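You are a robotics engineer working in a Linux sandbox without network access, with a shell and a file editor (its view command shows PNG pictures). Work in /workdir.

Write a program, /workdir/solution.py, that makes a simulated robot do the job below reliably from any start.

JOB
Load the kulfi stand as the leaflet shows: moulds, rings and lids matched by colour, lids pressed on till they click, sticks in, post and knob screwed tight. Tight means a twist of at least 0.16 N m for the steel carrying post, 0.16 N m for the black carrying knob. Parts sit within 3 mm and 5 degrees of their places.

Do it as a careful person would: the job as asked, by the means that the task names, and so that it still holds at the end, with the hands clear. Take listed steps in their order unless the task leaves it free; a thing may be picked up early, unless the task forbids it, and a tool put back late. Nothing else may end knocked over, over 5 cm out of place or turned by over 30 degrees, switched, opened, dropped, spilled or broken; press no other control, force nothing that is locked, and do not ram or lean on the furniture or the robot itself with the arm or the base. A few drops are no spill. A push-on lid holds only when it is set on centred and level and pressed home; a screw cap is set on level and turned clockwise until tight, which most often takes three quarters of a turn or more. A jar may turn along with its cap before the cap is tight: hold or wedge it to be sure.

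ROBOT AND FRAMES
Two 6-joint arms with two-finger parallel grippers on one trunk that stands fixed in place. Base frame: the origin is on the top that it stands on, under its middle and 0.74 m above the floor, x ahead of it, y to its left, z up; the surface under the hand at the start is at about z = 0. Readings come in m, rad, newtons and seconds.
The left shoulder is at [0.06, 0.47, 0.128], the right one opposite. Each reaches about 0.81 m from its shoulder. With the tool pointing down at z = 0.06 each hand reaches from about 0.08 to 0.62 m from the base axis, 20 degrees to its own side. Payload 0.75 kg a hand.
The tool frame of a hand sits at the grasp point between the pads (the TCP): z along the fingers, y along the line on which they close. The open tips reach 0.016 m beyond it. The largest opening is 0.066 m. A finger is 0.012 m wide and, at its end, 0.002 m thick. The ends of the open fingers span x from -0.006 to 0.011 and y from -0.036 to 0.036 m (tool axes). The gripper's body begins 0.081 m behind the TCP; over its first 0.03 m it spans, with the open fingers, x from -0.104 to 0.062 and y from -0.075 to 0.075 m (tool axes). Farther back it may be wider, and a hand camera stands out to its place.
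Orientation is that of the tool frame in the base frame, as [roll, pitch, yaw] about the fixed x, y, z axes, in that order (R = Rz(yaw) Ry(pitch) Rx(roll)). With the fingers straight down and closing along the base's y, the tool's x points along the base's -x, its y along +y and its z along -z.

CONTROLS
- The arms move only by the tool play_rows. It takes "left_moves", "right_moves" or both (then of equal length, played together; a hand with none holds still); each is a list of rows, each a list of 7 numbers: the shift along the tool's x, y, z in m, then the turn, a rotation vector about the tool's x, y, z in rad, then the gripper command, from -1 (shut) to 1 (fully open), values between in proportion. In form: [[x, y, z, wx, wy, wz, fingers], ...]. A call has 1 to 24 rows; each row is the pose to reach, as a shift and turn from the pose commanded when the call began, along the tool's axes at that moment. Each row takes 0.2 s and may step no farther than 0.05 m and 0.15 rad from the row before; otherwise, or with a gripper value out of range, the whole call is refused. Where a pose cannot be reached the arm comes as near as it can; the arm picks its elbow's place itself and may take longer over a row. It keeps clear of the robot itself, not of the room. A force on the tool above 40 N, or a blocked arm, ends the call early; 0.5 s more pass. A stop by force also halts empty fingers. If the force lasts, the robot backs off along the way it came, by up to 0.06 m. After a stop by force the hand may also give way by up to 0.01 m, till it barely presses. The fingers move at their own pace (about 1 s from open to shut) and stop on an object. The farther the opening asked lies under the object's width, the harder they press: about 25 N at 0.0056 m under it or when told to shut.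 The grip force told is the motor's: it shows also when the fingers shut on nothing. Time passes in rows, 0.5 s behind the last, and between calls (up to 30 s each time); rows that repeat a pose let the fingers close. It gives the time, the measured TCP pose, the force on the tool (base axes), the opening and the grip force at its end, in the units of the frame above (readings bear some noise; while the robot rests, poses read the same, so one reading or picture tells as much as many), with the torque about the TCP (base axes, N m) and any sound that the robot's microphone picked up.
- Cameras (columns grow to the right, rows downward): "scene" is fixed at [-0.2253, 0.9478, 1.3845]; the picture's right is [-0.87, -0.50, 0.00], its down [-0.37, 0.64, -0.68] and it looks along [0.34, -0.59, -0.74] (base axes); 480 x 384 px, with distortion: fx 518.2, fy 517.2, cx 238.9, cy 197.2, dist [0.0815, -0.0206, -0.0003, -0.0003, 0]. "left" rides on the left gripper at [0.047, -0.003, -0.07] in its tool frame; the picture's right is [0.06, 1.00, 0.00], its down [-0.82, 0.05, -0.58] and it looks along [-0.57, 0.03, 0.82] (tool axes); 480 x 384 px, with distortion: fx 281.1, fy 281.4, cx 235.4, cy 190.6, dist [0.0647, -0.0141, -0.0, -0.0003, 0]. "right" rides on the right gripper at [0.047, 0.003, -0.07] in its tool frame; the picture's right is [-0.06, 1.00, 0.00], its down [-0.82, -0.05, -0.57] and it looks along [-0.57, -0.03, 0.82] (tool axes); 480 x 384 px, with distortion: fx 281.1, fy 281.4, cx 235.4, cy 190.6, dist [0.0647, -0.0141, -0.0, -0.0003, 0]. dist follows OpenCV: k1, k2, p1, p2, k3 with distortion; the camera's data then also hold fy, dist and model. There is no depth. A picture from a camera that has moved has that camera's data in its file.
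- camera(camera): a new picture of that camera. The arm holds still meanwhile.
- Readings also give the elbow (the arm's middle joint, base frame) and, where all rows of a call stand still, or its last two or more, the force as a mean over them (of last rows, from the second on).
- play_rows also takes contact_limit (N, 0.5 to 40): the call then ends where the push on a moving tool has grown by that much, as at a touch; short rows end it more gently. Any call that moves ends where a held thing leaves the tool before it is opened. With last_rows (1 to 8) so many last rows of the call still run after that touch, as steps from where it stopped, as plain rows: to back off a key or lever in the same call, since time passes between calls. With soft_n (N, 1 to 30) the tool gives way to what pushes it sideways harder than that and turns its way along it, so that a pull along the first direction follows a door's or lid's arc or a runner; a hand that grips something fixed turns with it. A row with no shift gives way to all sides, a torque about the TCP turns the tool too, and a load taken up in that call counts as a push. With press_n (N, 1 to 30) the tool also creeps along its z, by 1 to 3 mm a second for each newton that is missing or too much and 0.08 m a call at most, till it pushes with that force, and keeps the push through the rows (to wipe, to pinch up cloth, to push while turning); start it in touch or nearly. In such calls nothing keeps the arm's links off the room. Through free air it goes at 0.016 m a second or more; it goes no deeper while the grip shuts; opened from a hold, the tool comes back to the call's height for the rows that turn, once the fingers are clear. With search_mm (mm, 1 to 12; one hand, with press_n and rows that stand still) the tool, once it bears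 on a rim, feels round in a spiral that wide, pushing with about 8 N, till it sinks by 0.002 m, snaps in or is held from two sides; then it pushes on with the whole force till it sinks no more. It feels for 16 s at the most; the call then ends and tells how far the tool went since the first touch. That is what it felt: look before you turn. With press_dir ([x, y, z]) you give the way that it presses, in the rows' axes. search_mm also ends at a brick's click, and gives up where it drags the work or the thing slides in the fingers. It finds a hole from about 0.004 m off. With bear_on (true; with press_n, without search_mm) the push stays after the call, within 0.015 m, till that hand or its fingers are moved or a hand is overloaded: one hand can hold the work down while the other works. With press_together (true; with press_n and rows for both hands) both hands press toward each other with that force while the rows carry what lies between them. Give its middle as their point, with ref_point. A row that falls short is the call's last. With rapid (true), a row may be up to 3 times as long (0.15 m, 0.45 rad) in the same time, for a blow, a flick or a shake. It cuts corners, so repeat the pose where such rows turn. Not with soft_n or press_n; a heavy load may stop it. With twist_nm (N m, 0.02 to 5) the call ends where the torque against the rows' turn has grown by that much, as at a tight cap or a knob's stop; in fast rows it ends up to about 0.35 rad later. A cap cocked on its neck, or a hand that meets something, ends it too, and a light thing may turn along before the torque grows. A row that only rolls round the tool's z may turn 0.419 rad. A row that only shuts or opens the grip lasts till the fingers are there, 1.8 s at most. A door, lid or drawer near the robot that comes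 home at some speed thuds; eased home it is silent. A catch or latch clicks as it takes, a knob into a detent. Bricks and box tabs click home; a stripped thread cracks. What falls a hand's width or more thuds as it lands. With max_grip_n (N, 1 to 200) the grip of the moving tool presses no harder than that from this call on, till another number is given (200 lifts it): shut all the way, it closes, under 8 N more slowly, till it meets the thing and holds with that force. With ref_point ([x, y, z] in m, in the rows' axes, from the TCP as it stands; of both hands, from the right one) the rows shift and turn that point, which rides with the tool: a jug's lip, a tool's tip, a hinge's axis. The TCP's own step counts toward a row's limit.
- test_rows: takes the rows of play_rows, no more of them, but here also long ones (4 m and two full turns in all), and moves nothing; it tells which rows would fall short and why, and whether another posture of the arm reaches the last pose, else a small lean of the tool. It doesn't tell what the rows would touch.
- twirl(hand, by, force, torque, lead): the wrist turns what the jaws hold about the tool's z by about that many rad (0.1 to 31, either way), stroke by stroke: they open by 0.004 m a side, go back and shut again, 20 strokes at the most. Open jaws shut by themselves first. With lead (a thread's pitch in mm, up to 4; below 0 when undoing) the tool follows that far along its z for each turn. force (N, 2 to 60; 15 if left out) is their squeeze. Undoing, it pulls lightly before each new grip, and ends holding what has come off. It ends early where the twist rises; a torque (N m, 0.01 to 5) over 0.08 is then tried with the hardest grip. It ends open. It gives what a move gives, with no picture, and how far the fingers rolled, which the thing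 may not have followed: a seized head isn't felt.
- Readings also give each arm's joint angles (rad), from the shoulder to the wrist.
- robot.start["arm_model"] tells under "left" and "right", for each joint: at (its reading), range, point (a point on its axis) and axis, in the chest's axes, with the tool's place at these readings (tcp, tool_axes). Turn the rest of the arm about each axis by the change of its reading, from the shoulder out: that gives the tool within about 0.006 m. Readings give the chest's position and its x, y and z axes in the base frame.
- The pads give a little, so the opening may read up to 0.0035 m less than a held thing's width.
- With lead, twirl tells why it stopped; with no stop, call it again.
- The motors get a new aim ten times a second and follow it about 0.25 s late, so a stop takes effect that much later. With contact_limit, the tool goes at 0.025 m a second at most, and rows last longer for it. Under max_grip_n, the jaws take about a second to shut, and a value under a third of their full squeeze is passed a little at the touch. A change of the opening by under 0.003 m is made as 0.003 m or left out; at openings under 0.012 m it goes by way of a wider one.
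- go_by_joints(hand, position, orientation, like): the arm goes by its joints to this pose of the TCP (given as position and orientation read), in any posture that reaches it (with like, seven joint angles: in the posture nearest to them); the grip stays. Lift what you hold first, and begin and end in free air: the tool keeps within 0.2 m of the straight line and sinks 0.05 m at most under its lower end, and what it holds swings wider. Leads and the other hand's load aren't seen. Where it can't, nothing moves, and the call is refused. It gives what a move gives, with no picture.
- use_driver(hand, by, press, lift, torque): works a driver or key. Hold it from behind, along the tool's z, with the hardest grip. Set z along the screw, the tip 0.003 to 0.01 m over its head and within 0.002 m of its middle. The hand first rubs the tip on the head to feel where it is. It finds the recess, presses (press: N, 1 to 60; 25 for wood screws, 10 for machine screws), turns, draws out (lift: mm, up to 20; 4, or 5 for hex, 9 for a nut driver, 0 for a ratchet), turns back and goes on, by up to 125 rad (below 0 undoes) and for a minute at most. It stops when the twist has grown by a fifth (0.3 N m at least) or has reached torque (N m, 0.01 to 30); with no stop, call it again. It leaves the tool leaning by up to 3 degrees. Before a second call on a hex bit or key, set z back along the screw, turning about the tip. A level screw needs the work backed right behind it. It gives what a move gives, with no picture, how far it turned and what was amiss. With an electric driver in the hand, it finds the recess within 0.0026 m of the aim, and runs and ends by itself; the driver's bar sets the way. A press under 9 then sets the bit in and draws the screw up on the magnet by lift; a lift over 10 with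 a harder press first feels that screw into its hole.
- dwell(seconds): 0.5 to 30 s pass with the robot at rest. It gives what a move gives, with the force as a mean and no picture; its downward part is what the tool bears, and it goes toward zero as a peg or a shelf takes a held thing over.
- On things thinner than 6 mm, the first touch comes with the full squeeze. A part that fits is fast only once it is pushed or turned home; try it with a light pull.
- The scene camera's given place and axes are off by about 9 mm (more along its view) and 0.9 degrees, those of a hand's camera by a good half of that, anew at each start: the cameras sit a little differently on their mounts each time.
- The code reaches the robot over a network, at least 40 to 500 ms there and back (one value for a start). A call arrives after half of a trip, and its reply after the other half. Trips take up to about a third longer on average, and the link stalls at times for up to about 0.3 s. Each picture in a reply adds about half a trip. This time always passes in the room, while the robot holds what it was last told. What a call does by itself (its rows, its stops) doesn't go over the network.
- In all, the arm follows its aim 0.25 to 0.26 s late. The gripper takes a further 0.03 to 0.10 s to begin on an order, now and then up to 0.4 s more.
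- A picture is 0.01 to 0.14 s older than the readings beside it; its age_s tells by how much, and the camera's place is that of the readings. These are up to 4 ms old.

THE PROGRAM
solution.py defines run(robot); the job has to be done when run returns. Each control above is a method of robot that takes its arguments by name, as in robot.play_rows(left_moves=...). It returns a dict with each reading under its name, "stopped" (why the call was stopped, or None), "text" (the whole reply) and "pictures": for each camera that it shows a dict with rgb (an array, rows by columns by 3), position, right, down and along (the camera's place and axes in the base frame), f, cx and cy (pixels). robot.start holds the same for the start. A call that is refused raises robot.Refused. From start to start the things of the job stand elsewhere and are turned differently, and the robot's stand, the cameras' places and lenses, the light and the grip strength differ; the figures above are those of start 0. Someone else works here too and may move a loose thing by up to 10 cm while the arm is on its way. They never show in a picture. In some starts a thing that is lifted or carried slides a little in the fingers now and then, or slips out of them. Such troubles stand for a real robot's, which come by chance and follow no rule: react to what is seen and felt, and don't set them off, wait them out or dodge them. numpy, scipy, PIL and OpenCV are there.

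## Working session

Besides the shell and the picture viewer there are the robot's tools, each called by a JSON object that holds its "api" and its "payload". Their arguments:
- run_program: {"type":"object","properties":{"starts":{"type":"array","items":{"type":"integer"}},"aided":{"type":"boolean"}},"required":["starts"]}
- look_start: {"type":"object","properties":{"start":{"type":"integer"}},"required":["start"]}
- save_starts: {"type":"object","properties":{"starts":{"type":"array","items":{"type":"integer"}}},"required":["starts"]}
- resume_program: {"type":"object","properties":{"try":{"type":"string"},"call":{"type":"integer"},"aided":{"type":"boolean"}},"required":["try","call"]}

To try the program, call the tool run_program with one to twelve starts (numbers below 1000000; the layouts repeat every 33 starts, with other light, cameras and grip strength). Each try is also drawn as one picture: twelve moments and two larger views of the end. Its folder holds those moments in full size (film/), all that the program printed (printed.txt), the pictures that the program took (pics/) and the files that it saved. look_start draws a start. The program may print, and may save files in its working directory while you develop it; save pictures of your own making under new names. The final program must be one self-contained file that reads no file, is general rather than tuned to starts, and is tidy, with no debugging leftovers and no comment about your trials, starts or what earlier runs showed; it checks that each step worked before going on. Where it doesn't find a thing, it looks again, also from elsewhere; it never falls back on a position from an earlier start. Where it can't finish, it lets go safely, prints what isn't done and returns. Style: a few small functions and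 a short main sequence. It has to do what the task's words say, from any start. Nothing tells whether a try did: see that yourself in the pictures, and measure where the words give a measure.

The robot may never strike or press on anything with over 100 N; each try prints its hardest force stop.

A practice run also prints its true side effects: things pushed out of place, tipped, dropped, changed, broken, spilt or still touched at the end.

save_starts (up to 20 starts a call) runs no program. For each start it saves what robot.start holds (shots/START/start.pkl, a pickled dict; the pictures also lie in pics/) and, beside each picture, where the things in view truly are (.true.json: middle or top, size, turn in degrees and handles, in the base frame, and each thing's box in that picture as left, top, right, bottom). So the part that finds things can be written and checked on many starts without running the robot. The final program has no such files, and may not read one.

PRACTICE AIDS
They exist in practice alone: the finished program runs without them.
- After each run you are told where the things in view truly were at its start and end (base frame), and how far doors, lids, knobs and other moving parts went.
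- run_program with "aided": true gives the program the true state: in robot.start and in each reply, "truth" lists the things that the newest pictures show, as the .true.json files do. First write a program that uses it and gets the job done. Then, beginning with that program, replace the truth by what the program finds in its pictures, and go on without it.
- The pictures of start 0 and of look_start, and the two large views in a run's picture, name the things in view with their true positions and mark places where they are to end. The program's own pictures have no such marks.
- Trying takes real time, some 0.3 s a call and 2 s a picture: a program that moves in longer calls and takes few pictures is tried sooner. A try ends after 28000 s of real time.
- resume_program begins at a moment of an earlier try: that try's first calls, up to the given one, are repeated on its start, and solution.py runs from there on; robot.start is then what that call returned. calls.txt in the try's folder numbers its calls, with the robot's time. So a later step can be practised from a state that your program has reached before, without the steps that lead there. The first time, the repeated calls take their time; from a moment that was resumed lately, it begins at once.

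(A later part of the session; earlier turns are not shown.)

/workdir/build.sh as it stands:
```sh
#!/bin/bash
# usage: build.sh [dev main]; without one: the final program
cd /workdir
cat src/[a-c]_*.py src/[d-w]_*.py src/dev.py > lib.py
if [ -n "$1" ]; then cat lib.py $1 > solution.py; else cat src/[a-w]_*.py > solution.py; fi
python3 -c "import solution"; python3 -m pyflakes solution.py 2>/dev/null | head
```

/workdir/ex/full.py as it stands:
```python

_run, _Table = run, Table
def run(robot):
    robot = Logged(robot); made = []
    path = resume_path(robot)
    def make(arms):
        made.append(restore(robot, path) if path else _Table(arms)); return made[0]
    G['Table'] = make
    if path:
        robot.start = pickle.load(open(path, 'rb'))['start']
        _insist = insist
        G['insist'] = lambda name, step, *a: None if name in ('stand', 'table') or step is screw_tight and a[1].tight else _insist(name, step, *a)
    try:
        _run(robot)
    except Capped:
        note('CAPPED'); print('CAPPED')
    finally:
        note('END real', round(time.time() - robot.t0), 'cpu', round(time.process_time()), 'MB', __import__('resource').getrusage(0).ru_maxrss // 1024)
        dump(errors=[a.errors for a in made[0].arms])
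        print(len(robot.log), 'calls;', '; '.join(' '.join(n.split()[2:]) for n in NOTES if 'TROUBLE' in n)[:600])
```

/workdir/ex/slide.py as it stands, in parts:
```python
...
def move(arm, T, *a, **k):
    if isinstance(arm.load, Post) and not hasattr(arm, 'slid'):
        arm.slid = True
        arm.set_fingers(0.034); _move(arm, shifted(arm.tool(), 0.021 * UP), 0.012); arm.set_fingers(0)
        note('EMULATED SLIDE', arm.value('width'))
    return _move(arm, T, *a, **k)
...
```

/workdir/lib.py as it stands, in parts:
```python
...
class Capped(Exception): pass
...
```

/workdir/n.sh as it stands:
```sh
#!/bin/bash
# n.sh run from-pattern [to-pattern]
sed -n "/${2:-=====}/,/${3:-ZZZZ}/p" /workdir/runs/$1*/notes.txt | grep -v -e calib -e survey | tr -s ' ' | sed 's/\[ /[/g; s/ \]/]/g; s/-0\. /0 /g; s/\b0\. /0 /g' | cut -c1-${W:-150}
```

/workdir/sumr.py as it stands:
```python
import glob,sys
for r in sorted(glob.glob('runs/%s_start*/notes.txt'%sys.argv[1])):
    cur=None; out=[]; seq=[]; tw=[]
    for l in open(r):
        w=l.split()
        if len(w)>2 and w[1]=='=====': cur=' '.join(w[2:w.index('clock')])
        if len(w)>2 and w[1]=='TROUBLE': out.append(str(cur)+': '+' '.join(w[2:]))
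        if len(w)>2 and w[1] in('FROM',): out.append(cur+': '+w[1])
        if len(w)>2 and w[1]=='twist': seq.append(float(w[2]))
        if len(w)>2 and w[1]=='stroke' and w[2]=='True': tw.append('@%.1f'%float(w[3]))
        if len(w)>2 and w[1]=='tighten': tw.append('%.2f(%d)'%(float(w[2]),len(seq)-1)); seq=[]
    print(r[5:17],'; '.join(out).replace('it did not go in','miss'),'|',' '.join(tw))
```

{"api": "resume_program", "payload": {"try": "033_start299", "call": 537}}

```text
start 299: the program ran to its end; ended at 1599 s after 318 calls; force stops 0; side effects: none; picture: runs/039_start299/film.png
truly, at the start (base frame, m): kulfi stand middle [0.343, 0.055, 0.034], turned 0.0 degrees; red kulfi mould middle [0.417, 0.229, 0.054], turned -98.0 degrees; kulfi stick middle [0.462, -0.106, 0.051], turned -102.0 degrees; yellow kulfi mould middle [0.232, 0.382, 0.048], turned -167.0 degrees; kulfi stick middle [0.451, -0.16, 0.051], turned -102.0 degrees; green kulfi mould middle [0.491, 0.217, 0.054], turned -98.0 degrees; kulfi stick middle [0.44, -0.214, 0.051], turned -102.0 degrees; blue kulfi mould middle [0.218, 0.24, 0.048], turned -105.0 degrees; kulfi stick middle [0.52, -0.119, 0.051], turned -102.0 degrees; orange kulfi mould middle [0.25, 0.309, 0.048], turned -152.0 degrees; kulfi stick middle [0.509, -0.172, 0.051], turned -102.0 degrees; purple kulfi mould middle [0.503, 0.297, 0.054], turned -98.0 degrees; kulfi stick middle [0.498, -0.226, 0.051], turned -102.0 degrees; red mould lid middle [0.268, -0.226, 0.007], turned -60.0 degrees; green mould lid middle [0.17, -0.092, 0.007], turned 168.0 degrees; blue mould lid middle [0.406, -0.319, 0.007], turned -104.0 degrees
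truly, at the end (base frame, m): kulfi stand middle [0.344, 0.061, 0.034], turned 2.0 degrees; red kulfi mould middle [0.411, 0.064, 0.056], turned -129.0 degrees; kulfi stick middle [0.277, 0.058, 0.101], turned -74.0 degrees; yellow kulfi mould middle [0.375, 0.122, 0.056], turned 174.0 degrees; kulfi stick middle [0.411, 0.064, 0.101], turned -85.0 degrees; green kulfi mould middle [0.307, 0.119, 0.056], turned -122.0 degrees; kulfi stick middle [0.376, 0.122, 0.101], turned -83.0 degrees; blue kulfi mould middle [0.276, 0.058, 0.056], turned -109.0 degrees; kulfi stick middle [0.313, 0.002, 0.101], turned -77.0 degrees; orange kulfi mould middle [0.313, 0.001, 0.056], turned -153.0 degrees; kulfi stick middle [0.38, 0.005, 0.101], turned -70.0 degrees; purple kulfi mould middle [0.38, 0.004, 0.056], turned -130.0 degrees; kulfi stick middle [0.307, 0.119, 0.101], turned -53.0 degrees; red mould lid middle [0.411, 0.064, 0.101], turned -68.0 degrees; yellow mould lid middle [0.375, 0.122, 0.101], turned -154.0 degrees; green mould lid middle [0.307, 0.119, 0.101], turned -165.0 degrees
Done. Twist on the post: 0.28 N m, on the knob: 0.29 N m.
318 calls; it did not go in; it did not go in; it did not go in; it did not go in
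```

```bash
cd /workdir; W=170 ./n.sh 039_start299 "CHECKPOINT Post" "CHECKPOINT post_on" | grep -v " stand " | head -70; python3 sumr.py 039
```

```text
 0 CHECKPOINT Post
 0 ===== post clock 0 real 1 cpu 1
 0 plan post 0.0 left lean -0.0 turn -0.0 None
 3 measure post 45 0.94 [-0.3 0.2 1.3 0 0 -0.] [0.3097 0.4862 0.0058]
 5 measure post 41 0.85 [0.3 0.1 -0.1 0 0 0.] [0.3099 0.4864 0.0057]
 8 settle take [-0.9 0.1 -0.4]
 9 grip 0.0251 22.1
 12 grip 0.0251 21.9
 12 EMULATED SLIDE 0.0251
 15 in hand post 6 65 0.87 [0.8 0.3 -17. -2.5 -2.8 -0.] w 0.0251
 18 in hand post 8 65 0.87 [0.1 0 -0.3 0.7 0 0.] w 0.0251
 23 settle bring [0.1 -0.6 0.] 7.0
 24 sink [-0.2 -3. 5.] z 69.2 [-1. 1.8 1.7]
 25 sink [0.3 -3.7 6.6] z 69.3 [-4.3 8.2 0.4]
 27 TROUBLE it did not go in
 27 ===== post clock 991.2 real 34 cpu 4
 29 in hand post 10 63 0.86 [0 0 -0.1 0.5 15.9 -0.] w 0.0251
 32 in hand post 10 63 0.84 [0 0.1 0 -0.7 -0.2 -0.] w 0.0251
 34 settle bring [-0.1 0.3 0.] 10.4
 35 sink [0.7 0.4 0.6] z 64.7 [-1.7 2.2 -1.6]
 36 sink [1.6 1.5 0.5] z 58.5 [-3.8 6.5 0.]
 39 CHECKPOINT post_on
039_start299 post: miss; knob: miss; knob: miss; knob: miss | @25.4 0.28(11) @37.8 0.29(1)
```

```bash
cd /workdir; sed -i 's/0.021 \* UP/0.029 * UP/' ex/slide.py; cat >> ex/slide.py <<'E'
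def stroke_for(*a): raise Capped()
E
./build.sh ex/slide.py
```

```text
(no output)
```

{"api": "resume_program", "payload": {"try": "033_start299", "call": 537}}

```text
start 299: the program ran to its end; ended at 1044 s after 59 calls; force stops 0; side effects: none; picture: runs/040_start299/film.png
truly, at the start (base frame, m): kulfi stand middle [0.343, 0.055, 0.034], turned 0.0 degrees; red kulfi mould middle [0.417, 0.229, 0.054], turned -98.0 degrees; kulfi stick middle [0.462, -0.106, 0.051], turned -102.0 degrees; yellow kulfi mould middle [0.232, 0.382, 0.048], turned -167.0 degrees; kulfi stick middle [0.451, -0.16, 0.051], turned -102.0 degrees; green kulfi mould middle [0.491, 0.217, 0.054], turned -98.0 degrees; kulfi stick middle [0.44, -0.214, 0.051], turned -102.0 degrees; blue kulfi mould middle [0.218, 0.24, 0.048], turned -105.0 degrees; kulfi stick middle [0.52, -0.119, 0.051], turned -102.0 degrees; orange kulfi mould middle [0.25, 0.309, 0.048], turned -152.0 degrees; kulfi stick middle [0.509, -0.172, 0.051], turned -102.0 degrees; purple kulfi mould middle [0.503, 0.297, 0.054], turned -98.0 degrees; kulfi stick middle [0.498, -0.226, 0.051], turned -102.0 degrees; red mould lid middle [0.268, -0.226, 0.007], turned -60.0 degrees; green mould lid middle [0.17, -0.092, 0.007], turned 168.0 degrees; blue mould lid middle [0.406, -0.319, 0.007], turned -104.0 degrees
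truly, at the end (base frame, m): kulfi stand middle [0.343, 0.055, 0.034], turned 0.0 degrees; red kulfi mould middle [0.411, 0.055, 0.056], turned -131.0 degrees; kulfi stick middle [0.276, 0.055, 0.101], turned -76.0 degrees; yellow kulfi mould middle [0.377, 0.115, 0.056], turned 171.0 degrees; kulfi stick middle [0.411, 0.055, 0.101], turned -87.0 degrees; green kulfi mould middle [0.309, 0.114, 0.056], turned -124.0 degrees; kulfi stick middle [0.378, 0.115, 0.101], turned -85.0 degrees; blue kulfi mould middle [0.276, 0.055, 0.056], turned -111.0 degrees; kulfi stick middle [0.31, -0.003, 0.101], turned -80.0 degrees; orange kulfi mould middle [0.31, -0.003, 0.056], turned -155.0 degrees; kulfi stick middle [0.377, -0.003, 0.101], turned -72.0 degrees; purple kulfi mould middle [0.377, -0.003, 0.056], turned -133.0 degrees; kulfi stick middle [0.309, 0.115, 0.101], turned -56.0 degrees; red mould lid middle [0.411, 0.055, 0.101], turned -70.0 degrees; yellow mould lid middle [0.377, 0.115, 0.101], turned -156.0 degrees; green mould lid middle [0.309, 0.114, 0.101], turned -168.0 degrees
CAPPED
59 calls; it did not go in; it did not go in
```

```bash
cd /workdir; W=170 ./n.sh 040_start299 "CHECKPOINT Post" "CHECKPOINT post_on" | grep -v " stand " | head -70
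```

```text
 0 CHECKPOINT Post
 0 ===== post clock 0 real 1 cpu 1
 0 plan post 0.0 left lean -0.0 turn -0.0 None
 3 measure post 41 0.85 [-0.2 0.1 1.1 0 0 0.] [0.3098 0.4861 0.0056]
 5 measure post 44 0.92 [0.1 0.2 0.4 0 0 0.] [0.31 0.4863 0.006]
 9 settle take [-0.6 0.5 -0.7]
 10 grip 0.0251 21.8
 13 grip 0.0068 21.9
 13 EMULATED SLIDE 0.0068
 16 in hand post 10 52 0.76 [-4.4 -0.4 -15. 4.6 19.9 -0.] w 0.0068
 18 in hand post 1 62 0.91 [4.1 0.5 -8.2 -8.9 -16.9 -0.] w 0.0068
 21 in hand post 10 59 0.87 [1.2 0.1 -3.1 1.2 4.7 -0.] w 0.0068
 24 in hand post 10 56 0.82 [0.1 0 -0.2 -0.7 0.5 -0.] w 0.0068
 29 settle bring [-0.7 -0.4 0.] 6.9
 30 sink [-0.7 -2. 5.1] z 69.4 [-1.3 2. 4.5]
 31 sink [-0.9 -2.5 6.5] z 69.3 [1.3 -1.7 7.7]
 33 TROUBLE it did not go in
 33 ===== post clock 1001.1 real 49 cpu 6
 35 in hand post 1 62 0.91 [-0.4 0.2 0.9 7.4 5.8 -0.] w 0.0068
 38 in hand post 5 58 0.85 [-0.1 0 0.2 0.5 -0.2 -0.] w 0.0068
 41 settle bring [-0.2 0.7 0.] 9.9
 42 sink [2. -0.9 6.1] z 70.2 [-3.8 7.7 0.2]
 43 sink [3.1 -3.1 7.7] z 70.3 [-0.6 0.5 6.]
 45 TROUBLE it did not go in
 45 ===== post clock 1020.5 real 71 cpu 8
 47 in hand post 1 60 0.88 [0 0.1 -0.2 0.8 7.2 -0.] w 0.0068
 50 in hand post 10 53 0.76 [0.3 0 -0.5 -0.8 1. 0.] w 0.0068
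 54 settle bring [-0.3 0.3 0.] 7.9
 55 sink [-1.4 2. 0.1] z 64.3 [-0.8 2.2 -0.1]
 56 sink [-1.3 3.8 2.2] z 60.3 [-1.3 3.4 -0.8]
 59 CHECKPOINT post_on
```

```bash
cd /workdir; ./build.sh ex/full.py; rm -rf src_041; cp -r src src_041
```

```text
(no output)
```

{"api": "run_program", "payload": {"starts": [397,406,410,411,413,414,415,416,420,424,427,428]}}

```text
start 397: the program ran to its end; ended at 1803 s after 1104 calls; force stops 0; side effects: none; picture: runs/041_start397/film.png
truly, at the start (base frame, m): kulfi stand middle [0.378, 0.005, 0.034], turned -95.0 degrees; red kulfi mould middle [0.327, 0.181, 0.054], turned -91.0 degrees; kulfi stick middle [0.387, -0.19, 0.051], turned -80.0 degrees; yellow kulfi mould middle [0.11, 0.292, 0.048], turned 72.0 degrees; kulfi stick middle [0.396, -0.244, 0.051], turned -80.0 degrees; green kulfi mould middle [0.402, 0.18, 0.054], turned -91.0 degrees; kulfi stick middle [0.405, -0.299, 0.051], turned -80.0 degrees; blue kulfi mould middle [0.206, 0.06, 0.048], turned -62.0 degrees; kulfi stick middle [0.446, -0.18, 0.051], turned -80.0 degrees; orange kulfi mould middle [0.329, 0.261, 0.054], turned -91.0 degrees; kulfi stick middle [0.455, -0.234, 0.051], turned -80.0 degrees; purple kulfi mould middle [0.404, 0.26, 0.054], turned -91.0 degrees; kulfi stick middle [0.464, -0.289, 0.051], turned -80.0 degrees; red mould lid middle [0.297, -0.247, 0.007], turned -90.0 degrees; yellow mould lid middle [0.196, -0.325, 0.007], turned 61.0 degrees; green mould lid middle [0.103, -0.032, 0.007], turned -79.0 degrees
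truly, at the end (base frame, m): kulfi stand middle [0.378, 0.006, 0.034], turned -95.0 degrees; red kulfi mould middle [0.372, -0.062, 0.056], turned -71.0 degrees; kulfi stick middle [0.322, 0.046, 0.101], turned -60.0 degrees; yellow kulfi mould middle [0.434, -0.034, 0.056], turned 24.0 degrees; kulfi stick middle [0.438, 0.034, 0.101], turned -63.0 degrees; green kulfi mould middle [0.439, 0.034, 0.056], turned -85.0 degrees; kulfi stick middle [0.385, 0.074, 0.101], turned -46.0 degrees; blue kulfi mould middle [0.384, 0.073, 0.056], turned -43.0 degrees; kulfi stick middle [0.371, -0.062, 0.101], turned -67.0 degrees; orange kulfi mould middle [0.322, 0.046, 0.056], turned -114.0 degrees; kulfi stick middle [0.316, -0.022, 0.101], turned -51.0 degrees; purple kulfi mould middle [0.316, -0.023, 0.056], turned -123.0 degrees; kulfi stick middle [0.435, -0.034, 0.101], turned -54.0 degrees; red mould lid middle [0.372, -0.062, 0.101], turned -133.0 degrees; yellow mould lid middle [0.434, -0.034, 0.101], turned 60.0 degrees; green mould lid middle [0.439, 0.034, 0.101], turned 56.0 degrees
Done. Twist on the post: 0.23 N m, on the knob: 0.23 N m.
1104 calls; it did not go in; it did not go in; it did not go in; it has been moved

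start 406: the program ran to its end; ended at 1844 s after 1200 calls; force stops 0; side effects: none; picture: runs/041_start406/film.png
truly, at the start (base frame, m): kulfi stand middle [0.396, 0.027, 0.034], turned -91.0 degrees; red kulfi mould middle [0.25, 0.122, 0.048], turned 49.0 degrees; kulfi stick middle [0.418, -0.133, 0.051], turned -88.0 degrees; yellow kulfi mould middle [0.21, 0.33, 0.048], turned 108.0 degrees; kulfi stick middle [0.42, -0.188, 0.051], turned -88.0 degrees; green kulfi mould middle [0.445, 0.245, 0.054], turned -90.0 degrees; kulfi stick middle [0.422, -0.243, 0.051], turned -88.0 degrees; blue kulfi mould middle [0.161, 0.124, 0.048], turned -150.0 degrees; kulfi stick middle [0.478, -0.131, 0.051], turned -88.0 degrees; orange kulfi mould middle [0.37, 0.325, 0.054], turned -90.0 degrees; kulfi stick middle [0.48, -0.186, 0.051], turned -88.0 degrees; purple kulfi mould middle [0.445, 0.325, 0.054], turned -90.0 degrees; kulfi stick middle [0.482, -0.241, 0.051], turned -88.0 degrees; red mould lid middle [0.295, -0.232, 0.007], turned -89.0 degrees; yellow mould lid middle [0.193, -0.324, 0.007], turned 78.0 degrees; green mould lid middle [0.116, 0.01, 0.007], turned 154.0 degrees
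truly, at the end (base frame, m): kulfi stand middle [0.395, 0.027, 0.034], turned -91.0 degrees; red kulfi mould middle [0.393, -0.041, 0.056], turned 24.0 degrees; kulfi stick middle [0.453, -0.008, 0.101], turned -44.0 degrees; yellow kulfi mould middle [0.453, -0.008, 0.056], turned 98.0 degrees; kulfi stick middle [0.397, 0.095, 0.101], turned -88.0 degrees; green kulfi mould middle [0.455, 0.06, 0.056], turned -89.0 degrees; kulfi stick middle [0.455, 0.061, 0.101], turned -88.0 degrees; blue kulfi mould middle [0.396, 0.095, 0.056], turned -123.0 degrees; kulfi stick middle [0.336, -0.006, 0.101], turned -68.0 degrees; orange kulfi mould middle [0.337, 0.063, 0.056], turned -120.0 degrees; kulfi stick middle [0.394, -0.041, 0.101], turned -72.0 degrees; purple kulfi mould middle [0.336, -0.006, 0.056], turned -133.0 degrees; kulfi stick middle [0.337, 0.063, 0.101], turned -57.0 degrees; red mould lid middle [0.393, -0.041, 0.101], turned -84.0 degrees; yellow mould lid middle [0.453, -0.008, 0.101], turned 78.0 degrees; green mould lid middle [0.455, 0.06, 0.101], turned -84.0 degrees
Done. Twist on the post: 0.24 N m, on the knob: 0.24 N m.
1200 calls; it has been moved; it did not go in; it did not go in

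start 410: the program ran to its end; ended at 1881 s after 962 calls; force stops 0; side effects: none; picture: runs/041_start410/film.png
truly, at the start (base frame, m): kulfi stand middle [0.271, 0.077, 0.034], turned 99.0 degrees; red kulfi mould middle [0.27, 0.245, 0.054], turned -90.0 degrees; kulfi stick middle [0.332, -0.16, 0.051], turned -87.0 degrees; yellow kulfi mould middle [0.143, 0.309, 0.048], turned -157.0 degrees; kulfi stick middle [0.335, -0.215, 0.051], turned -87.0 degrees; green kulfi mould middle [0.345, 0.245, 0.054], turned -90.0 degrees; kulfi stick middle [0.338, -0.27, 0.051], turned -87.0 degrees; blue kulfi mould middle [0.048, 0.163, 0.048], turned 75.0 degrees; kulfi stick middle [0.392, -0.157, 0.051], turned -87.0 degrees; orange kulfi mould middle [0.066, 0.301, 0.048], turned 85.0 degrees; kulfi stick middle [0.395, -0.212, 0.051], turned -87.0 degrees; purple kulfi mould middle [0.345, 0.325, 0.054], turned -90.0 degrees; kulfi stick middle [0.398, -0.267, 0.051], turned -87.0 degrees; red mould lid middle [0.261, -0.224, 0.007], turned -73.0 degrees; yellow mould lid middle [0.144, -0.352, 0.007], turned -66.0 degrees; green mould lid middle [0.074, -0.093, 0.007], turned 173.0 degrees
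truly, at the end (base frame, m): kulfi stand middle [0.271, 0.077, 0.034], turned 99.0 degrees; red kulfi mould middle [0.27, 0.245, 0.054], turned -90.0 degrees; kulfi stick middle [0.332, -0.16, 0.051], turned -87.0 degrees; yellow kulfi mould middle [0.143, 0.309, 0.048], turned -157.0 degrees; kulfi stick middle [0.335, -0.215, 0.051], turned -87.0 degrees; green kulfi mould middle [0.345, 0.245, 0.054], turned -90.0 degrees; kulfi stick middle [0.338, -0.27, 0.051], turned -87.0 degrees; blue kulfi mould middle [0.079, 0.227, 0.018], turned -71.0 degrees; kulfi stick middle [0.392, -0.157, 0.051], turned -87.0 degrees; orange kulfi mould middle [0.066, 0.301, 0.048], turned 85.0 degrees; kulfi stick middle [0.395, -0.212, 0.051], turned -87.0 degrees; purple kulfi mould middle [0.345, 0.325, 0.054], turned -90.0 degrees; kulfi stick middle [0.398, -0.267, 0.051], turned -87.0 degrees; red mould lid middle [0.261, -0.224, 0.007], turned -73.0 degrees; yellow mould lid middle [0.144, -0.352, 0.007], turned -66.0 degrees; green mould lid middle [0.074, -0.093, 0.007], turned 173.0 degrees
Giving up (blue mould: it is nowhere to be seen within reach).
Not in place: red mould, yellow mould, green mould, blue mould, orange mould, purple mould, red lid, yellow lid, green lid, blue lid, orange lid, purple lid, red mould's stick, yellow mould's stick, green mould's stick, blue mould's stick, orange mould's stick, purple mould's stick, post, knob
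Not tight: post, knob
962 calls; the left hand met something or lost its load; it is nowhere to be seen within reach; it is nowhere to be seen within reach; it is nowhere to be seen within reach; it is nowhere to be seen within reach; it is nowhere to be seen within reach; it is nowhere to be seen within reach

start 411: the program ran to its end; ended at 1577 s after 862 calls; force stops 0; side effects: none; picture: runs/041_start411/film.png
truly, at the start (base frame, m): kulfi stand middle [0.382, -0.068, 0.034], turned -92.0 degrees; red kulfi mould middle [0.451, 0.082, 0.048], turned 52.0 degrees; kulfi stick middle [0.457, -0.277, 0.051], turned -71.0 degrees; yellow kulfi mould middle [0.352, 0.262, 0.048], turned 160.0 degrees; kulfi stick middle [0.474, -0.329, 0.051], turned -71.0 degrees; green kulfi mould middle [0.526, 0.14, 0.054], turned -87.0 degrees; kulfi stick middle [0.492, -0.382, 0.051], turned -71.0 degrees; blue kulfi mould middle [0.184, 0.164, 0.048], turned -122.0 degrees; kulfi stick middle [0.514, -0.258, 0.051], turned -71.0 degrees; orange kulfi mould middle [0.447, 0.215, 0.054], turned -87.0 degrees; kulfi stick middle [0.531, -0.31, 0.051], turned -71.0 degrees; purple kulfi mould middle [0.522, 0.219, 0.054], turned -87.0 degrees; kulfi stick middle [0.549, -0.362, 0.051], turned -71.0 degrees; red mould lid middle [0.367, -0.293, 0.007], turned 39.0 degrees; yellow mould lid middle [0.115, -0.291, 0.007], turned 18.0 degrees; green mould lid middle [0.187, -0.179, 0.007], turned -148.0 degrees
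truly, at the end (base frame, m): kulfi stand middle [0.381, -0.068, 0.034], turned -92.0 degrees; red kulfi mould middle [0.379, -0.136, 0.056], turned -16.0 degrees; kulfi stick middle [0.441, -0.037, 0.101], turned -53.0 degrees; yellow kulfi mould middle [0.439, -0.105, 0.056], turned 74.0 degrees; kulfi stick middle [0.321, -0.1, 0.101], turned -33.0 degrees; green kulfi mould middle [0.441, -0.037, 0.056], turned -88.0 degrees; kulfi stick middle [0.379, -0.135, 0.101], turned -30.0 degrees; blue kulfi mould middle [0.384, -0.001, 0.056], turned -100.0 degrees; kulfi stick middle [0.324, -0.033, 0.101], turned -40.0 degrees; orange kulfi mould middle [0.324, -0.033, 0.056], turned -116.0 degrees; kulfi stick middle [0.439, -0.104, 0.101], turned -72.0 degrees; purple kulfi mould middle [0.321, -0.101, 0.056], turned -124.0 degrees; kulfi stick middle [0.384, 0.0, 0.101], turned -23.0 degrees; red mould lid middle [0.379, -0.136, 0.101], turned 54.0 degrees; yellow mould lid middle [0.439, -0.105, 0.101], turned -13.0 degrees; green mould lid middle [0.441, -0.037, 0.101], turned -166.0 degrees
Done. Twist on the post: 0.24 N m, on the knob: 0.33 N m.
862 calls; the right hand met something or lost its load

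start 413: the program ran to its end; ended at 1810 s after 1172 calls; force stops 0; side effects: none; picture: runs/041_start413/film.png
truly, at the start (base frame, m): kulfi stand middle [0.403, 0.035, 0.034], turned -89.0 degrees; red kulfi mould middle [0.398, 0.167, 0.048], turned 97.0 degrees; kulfi stick middle [0.48, -0.115, 0.051], turned -91.0 degrees; kulfi stick middle [0.48, -0.17, 0.051], turned -91.0 degrees; green kulfi mould middle [0.464, 0.23, 0.054], turned -84.0 degrees; kulfi stick middle [0.479, -0.225, 0.051], turned -91.0 degrees; blue kulfi mould middle [0.315, 0.215, 0.054], turned -84.0 degrees; kulfi stick middle [0.54, -0.115, 0.051], turned -91.0 degrees; orange kulfi mould middle [0.382, 0.302, 0.054], turned -84.0 degrees; kulfi stick middle [0.54, -0.17, 0.051], turned -91.0 degrees; purple kulfi mould middle [0.456, 0.31, 0.054], turned -84.0 degrees; kulfi stick middle [0.539, -0.225, 0.051], turned -91.0 degrees; red mould lid middle [0.357, -0.24, 0.007], turned -81.0 degrees; yellow mould lid middle [0.282, -0.388, 0.007], turned -151.0 degrees; green mould lid middle [0.179, -0.067, 0.007], turned -113.0 degrees; blue mould lid middle [0.399, -0.353, 0.007], turned -22.0 degrees
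truly, at the end (base frame, m): kulfi stand middle [0.403, 0.034, 0.034], turned -89.0 degrees; red kulfi mould middle [0.405, -0.033, 0.056], turned 84.0 degrees; kulfi stick middle [0.344, 0.067, 0.101], turned -68.0 degrees; yellow kulfi mould middle [0.463, 0.001, 0.056], turned 103.0 degrees; kulfi stick middle [0.463, 0.001, 0.101], turned -74.0 degrees; green kulfi mould middle [0.462, 0.07, 0.056], turned -98.0 degrees; kulfi stick middle [0.461, 0.069, 0.101], turned -86.0 degrees; blue kulfi mould middle [0.401, 0.102, 0.056], turned -83.0 degrees; kulfi stick middle [0.346, 0.0, 0.101], turned -67.0 degrees; orange kulfi mould middle [0.344, 0.067, 0.056], turned -111.0 degrees; kulfi stick middle [0.404, -0.034, 0.101], turned -77.0 degrees; purple kulfi mould middle [0.345, -0.001, 0.056], turned -121.0 degrees; kulfi stick middle [0.401, 0.102, 0.101], turned -65.0 degrees; red mould lid middle [0.405, -0.033, 0.101], turned -68.0 degrees; yellow mould lid middle [0.463, 0.001, 0.101], turned -154.0 degrees; green mould lid middle [0.462, 0.07, 0.101], turned -82.0 degrees
Done. Twist on the post: 0.23 N m, on the knob: 0.24 N m.
1172 calls; it did not go in; it did not go in; it did not go in

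start 414: the program ran to its end; ended at 1767 s after 963 calls; force stops 0; side effects: none; picture: runs/041_start414/film.png
truly, at the start (base frame, m): kulfi stand middle [0.409, 0.077, 0.034], turned -79.0 degrees; red kulfi mould middle [0.37, 0.245, 0.054], turned -90.0 degrees; kulfi stick middle [0.482, -0.118, 0.051], turned -97.0 degrees; yellow kulfi mould middle [0.2, 0.369, 0.048], turned -92.0 degrees; kulfi stick middle [0.475, -0.173, 0.051], turned -97.0 degrees; green kulfi mould middle [0.445, 0.245, 0.054], turned -90.0 degrees; kulfi stick middle [0.469, -0.227, 0.051], turned -97.0 degrees; blue kulfi mould middle [0.137, 0.242, 0.048], turned -53.0 degrees; kulfi stick middle [0.541, -0.125, 0.051], turned -97.0 degrees; orange kulfi mould middle [0.414, 0.397, 0.048], turned 118.0 degrees; kulfi stick middle [0.535, -0.18, 0.051], turned -97.0 degrees; purple kulfi mould middle [0.445, 0.325, 0.054], turned -90.0 degrees; kulfi stick middle [0.528, -0.235, 0.051], turned -97.0 degrees; red mould lid middle [0.38, -0.232, 0.007], turned -105.0 degrees; yellow mould lid middle [0.089, -0.279, 0.007], turned -107.0 degrees; green mould lid middle [0.214, -0.015, 0.007], turned -167.0 degrees
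truly, at the end (base frame, m): kulfi stand middle [0.402, 0.076, 0.034], turned -83.0 degrees; red kulfi mould middle [0.41, 0.008, 0.056], turned -110.0 degrees; kulfi stick middle [0.465, 0.05, 0.101], turned -90.0 degrees; yellow kulfi mould middle [0.465, 0.05, 0.056], turned -114.0 degrees; kulfi stick middle [0.393, 0.143, 0.101], turned -91.0 degrees; green kulfi mould middle [0.456, 0.117, 0.056], turned -105.0 degrees; kulfi stick middle [0.455, 0.117, 0.101], turned -87.0 degrees; blue kulfi mould middle [0.393, 0.144, 0.056], turned 22.0 degrees; kulfi stick middle [0.349, 0.035, 0.101], turned -75.0 degrees; orange kulfi mould middle [0.34, 0.102, 0.056], turned 71.0 degrees; kulfi stick middle [0.41, 0.008, 0.101], turned -75.0 degrees; purple kulfi mould middle [0.349, 0.035, 0.056], turned -134.0 degrees; kulfi stick middle [0.34, 0.102, 0.101], turned -62.0 degrees; red mould lid middle [0.41, 0.008, 0.101], turned -93.0 degrees; yellow mould lid middle [0.465, 0.05, 0.101], turned -96.0 degrees; green mould lid middle [0.456, 0.117, 0.101], turned -139.0 degrees
Done. Twist on the post: 0.30 N m, on the knob: 0.24 N m.
963 calls; it has been moved; it did not go in; it did not go in; it did not go in

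start 415: the program ran to its end; ended at 1356 s after 866 calls; force stops 0; side effects: none; picture: runs/041_start415/film.png
truly, at the start (base frame, m): kulfi stand middle [0.344, -0.016, 0.034], turned -90.0 degrees; red kulfi mould middle [0.326, 0.125, 0.048], turned 94.0 degrees; kulfi stick middle [0.428, -0.191, 0.051], turned -88.0 degrees; yellow kulfi mould middle [0.239, 0.28, 0.054], turned -91.0 degrees; kulfi stick middle [0.429, -0.246, 0.051], turned -88.0 degrees; green kulfi mould middle [0.388, 0.198, 0.054], turned -91.0 degrees; kulfi stick middle [0.431, -0.301, 0.051], turned -88.0 degrees; blue kulfi mould middle [0.136, 0.072, 0.048], turned 13.0 degrees; kulfi stick middle [0.488, -0.189, 0.051], turned -88.0 degrees; orange kulfi mould middle [0.314, 0.279, 0.054], turned -91.0 degrees; kulfi stick middle [0.489, -0.244, 0.051], turned -88.0 degrees; purple kulfi mould middle [0.389, 0.278, 0.054], turned -91.0 degrees; kulfi stick middle [0.491, -0.299, 0.051], turned -88.0 degrees; red mould lid middle [0.347, -0.195, 0.007], turned -81.0 degrees; yellow mould lid middle [0.256, -0.424, 0.007], turned -76.0 degrees; green mould lid middle [0.171, -0.021, 0.007], turned -68.0 degrees
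truly, at the end (base frame, m): kulfi stand middle [0.344, -0.018, 0.034], turned -90.0 degrees; red kulfi mould middle [0.343, -0.086, 0.056], turned 80.0 degrees; kulfi stick middle [0.402, -0.051, 0.101], turned -75.0 degrees; yellow kulfi mould middle [0.403, -0.052, 0.056], turned -99.0 degrees; kulfi stick middle [0.343, 0.051, 0.101], turned -64.0 degrees; green kulfi mould middle [0.403, 0.015, 0.056], turned -88.0 degrees; kulfi stick middle [0.403, 0.015, 0.101], turned -55.0 degrees; blue kulfi mould middle [0.343, 0.051, 0.056], turned 37.0 degrees; kulfi stick middle [0.285, -0.052, 0.101], turned -61.0 degrees; orange kulfi mould middle [0.286, 0.017, 0.056], turned -116.0 degrees; kulfi stick middle [0.343, -0.086, 0.101], turned -66.0 degrees; purple kulfi mould middle [0.284, -0.051, 0.056], turned -126.0 degrees; kulfi stick middle [0.285, 0.016, 0.101], turned -34.0 degrees; red mould lid middle [0.343, -0.086, 0.101], turned -38.0 degrees; yellow mould lid middle [0.403, -0.052, 0.101], turned -39.0 degrees; green mould lid middle [0.403, 0.015, 0.101], turned -27.0 degrees
Done. Twist on the post: 0.24 N m, on the knob: 0.30 N m.
866 calls; it did not go in; it did not go in

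start 416: the program ran to its end; ended at 1406 s after 828 calls; force stops 0; side effects: none; picture: runs/041_start416/film.png
truly, at the start (base frame, m): kulfi stand middle [0.284, 0.03, 0.034], turned -92.0 degrees; red kulfi mould middle [0.293, 0.176, 0.048], turned -124.0 degrees; kulfi stick middle [0.39, -0.151, 0.051], turned -95.0 degrees; yellow kulfi mould middle [0.019, 0.292, 0.048], turned 81.0 degrees; kulfi stick middle [0.385, -0.206, 0.051], turned -95.0 degrees; green kulfi mould middle [0.379, 0.2, 0.054], turned -111.0 degrees; kulfi stick middle [0.38, -0.261, 0.051], turned -95.0 degrees; blue kulfi mould middle [0.07, 0.15, 0.048], turned 170.0 degrees; kulfi stick middle [0.449, -0.156, 0.051], turned -95.0 degrees; orange kulfi mould middle [0.337, 0.302, 0.054], turned -111.0 degrees; kulfi stick middle [0.445, -0.211, 0.051], turned -95.0 degrees; purple kulfi mould middle [0.407, 0.275, 0.054], turned -111.0 degrees; kulfi stick middle [0.44, -0.266, 0.051], turned -95.0 degrees; red mould lid middle [0.264, -0.229, 0.007], turned -101.0 degrees; yellow mould lid middle [0.044, -0.244, 0.007], turned -1.0 degrees; green mould lid middle [0.095, -0.126, 0.007], turned 39.0 degrees
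truly, at the end (base frame, m): kulfi stand middle [0.284, 0.031, 0.034], turned -93.0 degrees; red kulfi mould middle [0.281, -0.037, 0.056], turned -138.0 degrees; kulfi stick middle [0.342, -0.005, 0.101], turned -80.0 degrees; yellow kulfi mould middle [0.342, -0.005, 0.056], turned 122.0 degrees; kulfi stick middle [0.346, 0.062, 0.101], turned -73.0 degrees; green kulfi mould middle [0.345, 0.062, 0.056], turned -143.0 degrees; kulfi stick middle [0.288, 0.099, 0.101], turned -53.0 degrees; blue kulfi mould middle [0.288, 0.099, 0.056], turned -178.0 degrees; kulfi stick middle [0.281, -0.036, 0.101], turned -64.0 degrees; orange kulfi mould middle [0.227, 0.068, 0.056], turned -146.0 degrees; kulfi stick middle [0.224, -0.001, 0.101], turned -58.0 degrees; purple kulfi mould middle [0.224, -0.001, 0.056], turned -147.0 degrees; kulfi stick middle [0.227, 0.069, 0.101], turned -50.0 degrees; red mould lid middle [0.281, -0.037, 0.101], turned -140.0 degrees; yellow mould lid middle [0.342, -0.005, 0.101], turned -37.0 degrees; green mould lid middle [0.345, 0.062, 0.101], turned 82.0 degrees
Done. Twist on the post: 0.25 N m, on the knob: 0.27 N m.
828 calls; it did not go in; it did not go in; it did not go in; it did not go in

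start 420: the program ran to its end; ended at 1307 s after 814 calls; force stops 0; side effects: none; picture: runs/041_start420/film.png
truly, at the start (base frame, m): kulfi stand middle [0.235, -0.067, 0.034], turned -94.0 degrees; red kulfi mould middle [0.27, 0.145, 0.054], turned -90.0 degrees; kulfi stick middle [0.363, -0.231, 0.051], turned -103.0 degrees; yellow kulfi mould middle [-0.003, 0.154, 0.048], turned -11.0 degrees; kulfi stick middle [0.351, -0.284, 0.051], turned -103.0 degrees; green kulfi mould middle [0.45, 0.053, 0.048], turned 129.0 degrees; kulfi stick middle [0.339, -0.338, 0.051], turned -103.0 degrees; blue kulfi mould middle [0.117, 0.141, 0.048], turned 102.0 degrees; kulfi stick middle [0.422, -0.244, 0.051], turned -103.0 degrees; orange kulfi mould middle [0.357, 0.326, 0.048], turned -80.0 degrees; kulfi stick middle [0.41, -0.297, 0.051], turned -103.0 degrees; purple kulfi mould middle [0.345, 0.225, 0.054], turned -90.0 degrees; kulfi stick middle [0.398, -0.351, 0.051], turned -103.0 degrees; red mould lid middle [0.242, -0.312, 0.007], turned -94.0 degrees; yellow mould lid middle [0.215, -0.418, 0.007], turned -176.0 degrees; green mould lid middle [0.038, -0.16, 0.007], turned 109.0 degrees
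truly, at the end (base frame, m): kulfi stand middle [0.236, -0.069, 0.034], turned -96.0 degrees; red kulfi mould middle [0.229, -0.136, 0.056], turned -110.0 degrees; kulfi stick middle [0.298, -0.042, 0.101], turned -85.0 degrees; yellow kulfi mould middle [0.291, -0.11, 0.056], turned 4.0 degrees; kulfi stick middle [0.174, -0.098, 0.101], turned -64.0 degrees; green kulfi mould middle [0.298, -0.041, 0.056], turned 113.0 degrees; kulfi stick middle [0.18, -0.029, 0.101], turned -52.0 degrees; blue kulfi mould middle [0.243, -0.002, 0.056], turned 111.0 degrees; kulfi stick middle [0.229, -0.136, 0.101], turned -74.0 degrees; orange kulfi mould middle [0.181, -0.029, 0.056], turned -131.0 degrees; kulfi stick middle [0.291, -0.11, 0.101], turned -70.0 degrees; purple kulfi mould middle [0.174, -0.098, 0.056], turned -129.0 degrees; kulfi stick middle [0.243, -0.002, 0.101], turned -57.0 degrees; red mould lid middle [0.229, -0.136, 0.101], turned -126.0 degrees; yellow mould lid middle [0.291, -0.11, 0.101], turned -138.0 degrees; green mould lid middle [0.298, -0.041, 0.101], turned 93.0 degrees
Done. Twist on the post: 0.26 N m, on the knob: 0.26 N m.
814 calls; it did not go in

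start 424: the program ran to its end; ended at 1392 s after 873 calls; force stops 0; side effects: none; picture: runs/041_start424/film.png
truly, at the start (base frame, m): kulfi stand middle [0.382, 0.054, 0.034], turned -78.0 degrees; red kulfi mould middle [0.37, 0.245, 0.054], turned -90.0 degrees; kulfi stick middle [0.463, -0.115, 0.051], turned -98.0 degrees; yellow kulfi mould middle [0.165, 0.358, 0.048], turned 67.0 degrees; kulfi stick middle [0.455, -0.169, 0.051], turned -98.0 degrees; green kulfi mould middle [0.445, 0.245, 0.054], turned -90.0 degrees; kulfi stick middle [0.447, -0.223, 0.051], turned -98.0 degrees; blue kulfi mould middle [0.179, 0.262, 0.048], turned 143.0 degrees; kulfi stick middle [0.522, -0.123, 0.051], turned -98.0 degrees; orange kulfi mould middle [0.292, 0.382, 0.048], turned -100.0 degrees; kulfi stick middle [0.514, -0.178, 0.051], turned -98.0 degrees; purple kulfi mould middle [0.445, 0.325, 0.054], turned -90.0 degrees; kulfi stick middle [0.506, -0.232, 0.051], turned -98.0 degrees; red mould lid middle [0.353, -0.245, 0.007], turned 173.0 degrees; yellow mould lid middle [0.218, -0.314, 0.007], turned -175.0 degrees; green mould lid middle [0.165, -0.014, 0.007], turned -72.0 degrees
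truly, at the end (base frame, m): kulfi stand middle [0.38, 0.056, 0.034], turned -77.0 degrees; red kulfi mould middle [0.395, -0.01, 0.056], turned -109.0 degrees; kulfi stick middle [0.396, -0.01, 0.101], turned -88.0 degrees; yellow kulfi mould middle [0.445, 0.035, 0.056], turned 63.0 degrees; kulfi stick middle [0.445, 0.035, 0.101], turned -84.0 degrees; green kulfi mould middle [0.43, 0.102, 0.056], turned -106.0 degrees; kulfi stick middle [0.431, 0.103, 0.101], turned -88.0 degrees; blue kulfi mould middle [0.366, 0.123, 0.056], turned 152.0 degrees; kulfi stick middle [0.331, 0.01, 0.101], turned -73.0 degrees; orange kulfi mould middle [0.316, 0.076, 0.056], turned -134.0 degrees; kulfi stick middle [0.315, 0.076, 0.101], turned -65.0 degrees; purple kulfi mould middle [0.331, 0.011, 0.056], turned -127.0 degrees; kulfi stick middle [0.366, 0.123, 0.101], turned -51.0 degrees; red mould lid middle [0.395, -0.01, 0.101], turned 156.0 degrees; yellow mould lid middle [0.445, 0.035, 0.101], turned -115.0 degrees; green mould lid middle [0.43, 0.102, 0.101], turned -41.0 degrees
Done. Twist on the post: 0.29 N m, on the knob: 0.31 N m.
873 calls; it has been moved

start 427: the program ran to its end; ended at 1712 s after 943 calls; force stops 0; side effects: none; picture: runs/041_start427/film.png
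truly, at the start (base frame, m): kulfi stand middle [0.315, 0.019, 0.034], turned -81.0 degrees; red kulfi mould middle [0.377, 0.197, 0.054], turned -87.0 degrees; kulfi stick middle [0.389, -0.227, 0.051], turned -74.0 degrees; yellow kulfi mould middle [0.16, 0.342, 0.048], turned -140.0 degrees; kulfi stick middle [0.404, -0.279, 0.051], turned -74.0 degrees; green kulfi mould middle [0.452, 0.201, 0.054], turned -87.0 degrees; kulfi stick middle [0.42, -0.332, 0.051], turned -74.0 degrees; blue kulfi mould middle [0.08, 0.064, 0.048], turned -170.0 degrees; kulfi stick middle [0.446, -0.21, 0.051], turned -74.0 degrees; orange kulfi mould middle [0.313, 0.327, 0.048], turned 23.0 degrees; kulfi stick middle [0.462, -0.262, 0.051], turned -74.0 degrees; purple kulfi mould middle [0.448, 0.281, 0.054], turned -87.0 degrees; kulfi stick middle [0.478, -0.315, 0.051], turned -74.0 degrees; red mould lid middle [0.257, -0.254, 0.007], turned -169.0 degrees; yellow mould lid middle [0.176, -0.341, 0.007], turned -1.0 degrees; green mould lid middle [0.153, -0.017, 0.007], turned -120.0 degrees
truly, at the end (base frame, m): kulfi stand middle [0.319, 0.032, 0.034], turned -77.0 degrees; red kulfi mould middle [0.334, -0.035, 0.056], turned -104.0 degrees; kulfi stick middle [0.303, 0.098, 0.101], turned -42.0 degrees; yellow kulfi mould middle [0.384, 0.012, 0.056], turned 179.0 degrees; kulfi stick middle [0.367, 0.079, 0.101], turned -37.0 degrees; green kulfi mould middle [0.368, 0.078, 0.056], turned -102.0 degrees; kulfi stick middle [0.253, 0.052, 0.101], turned -26.0 degrees; blue kulfi mould middle [0.303, 0.098, 0.056], turned -104.0 degrees; kulfi stick middle [0.383, 0.012, 0.101], turned -47.0 degrees; orange kulfi mould middle [0.253, 0.052, 0.056], turned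 -8.0 degrees; kulfi stick middle [0.268, -0.015, 0.101], turned -32.0 degrees; purple kulfi mould middle [0.269, -0.015, 0.056], turned -126.0 degrees; kulfi stick middle [0.334, -0.035, 0.101], turned -33.0 degrees; red mould lid middle [0.334, -0.035, 0.101], turned -156.0 degrees; yellow mould lid middle [0.384, 0.012, 0.101], turned 83.0 degrees; green mould lid middle [0.368, 0.078, 0.101], turned -90.0 degrees
Done. Twist on the post: 0.29 N m, on the knob: 0.35 N m.
943 calls; it did not go in; it has been moved; it did not go in; it did not go in; it did not go in; it did not go in

start 428: the program ran to its end; ended at 1505 s after 926 calls; force stops 0; side effects: none; picture: runs/041_start428/film.png
truly, at the start (base frame, m): kulfi stand middle [0.306, -0.088, 0.034], turned -67.0 degrees; red kulfi mould middle [0.334, 0.107, 0.054], turned -89.0 degrees; kulfi stick middle [0.408, -0.297, 0.051], turned -85.0 degrees; yellow kulfi mould middle [0.087, 0.178, 0.048], turned 167.0 degrees; kulfi stick middle [0.412, -0.352, 0.051], turned -85.0 degrees; green kulfi mould middle [0.409, 0.108, 0.054], turned -89.0 degrees; kulfi stick middle [0.416, -0.407, 0.051], turned -85.0 degrees; blue kulfi mould middle [0.102, 0.006, 0.048], turned -142.0 degrees; kulfi stick middle [0.467, -0.293, 0.051], turned -85.0 degrees; orange kulfi mould middle [0.318, 0.24, 0.048], turned -78.0 degrees; kulfi stick middle [0.472, -0.347, 0.051], turned -85.0 degrees; purple kulfi mould middle [0.407, 0.188, 0.054], turned -89.0 degrees; kulfi stick middle [0.476, -0.402, 0.051], turned -85.0 degrees; red mould lid middle [0.241, -0.363, 0.007], turned -98.0 degrees; yellow mould lid middle [0.213, -0.492, 0.007], turned 12.0 degrees; green mould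 lid middle [0.104, -0.191, 0.007], turned -92.0 degrees
truly, at the end (base frame, m): kulfi stand middle [0.301, -0.089, 0.034], turned -64.0 degrees; red kulfi mould middle [0.33, -0.15, 0.056], turned -95.0 degrees; kulfi stick middle [0.272, -0.028, 0.101], turned -45.0 degrees; yellow kulfi mould middle [0.368, -0.095, 0.056], turned 147.0 degrees; kulfi stick middle [0.338, -0.033, 0.101], turned -44.0 degrees; green kulfi mould middle [0.339, -0.033, 0.056], turned -96.0 degrees; kulfi stick middle [0.233, -0.084, 0.101], turned -27.0 degrees; blue kulfi mould middle [0.272, -0.028, 0.056], turned -127.0 degrees; kulfi stick middle [0.262, -0.146, 0.101], turned -47.0 degrees; orange kulfi mould middle [0.232, -0.084, 0.056], turned -105.0 degrees; kulfi stick middle [0.331, -0.15, 0.101], turned -52.0 degrees; purple kulfi mould middle [0.262, -0.146, 0.056], turned -168.0 degrees; kulfi stick middle [0.369, -0.095, 0.101], turned -45.0 degrees; red mould lid middle [0.33, -0.15, 0.101], turned -94.0 degrees; yellow mould lid middle [0.368, -0.095, 0.101], turned 91.0 degrees; green mould lid middle [0.339, -0.033, 0.101], turned -113.0 degrees
Done. Twist on the post: 0.30 N m, on the knob: 0.28 N m.
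926 calls; it did not go in
```

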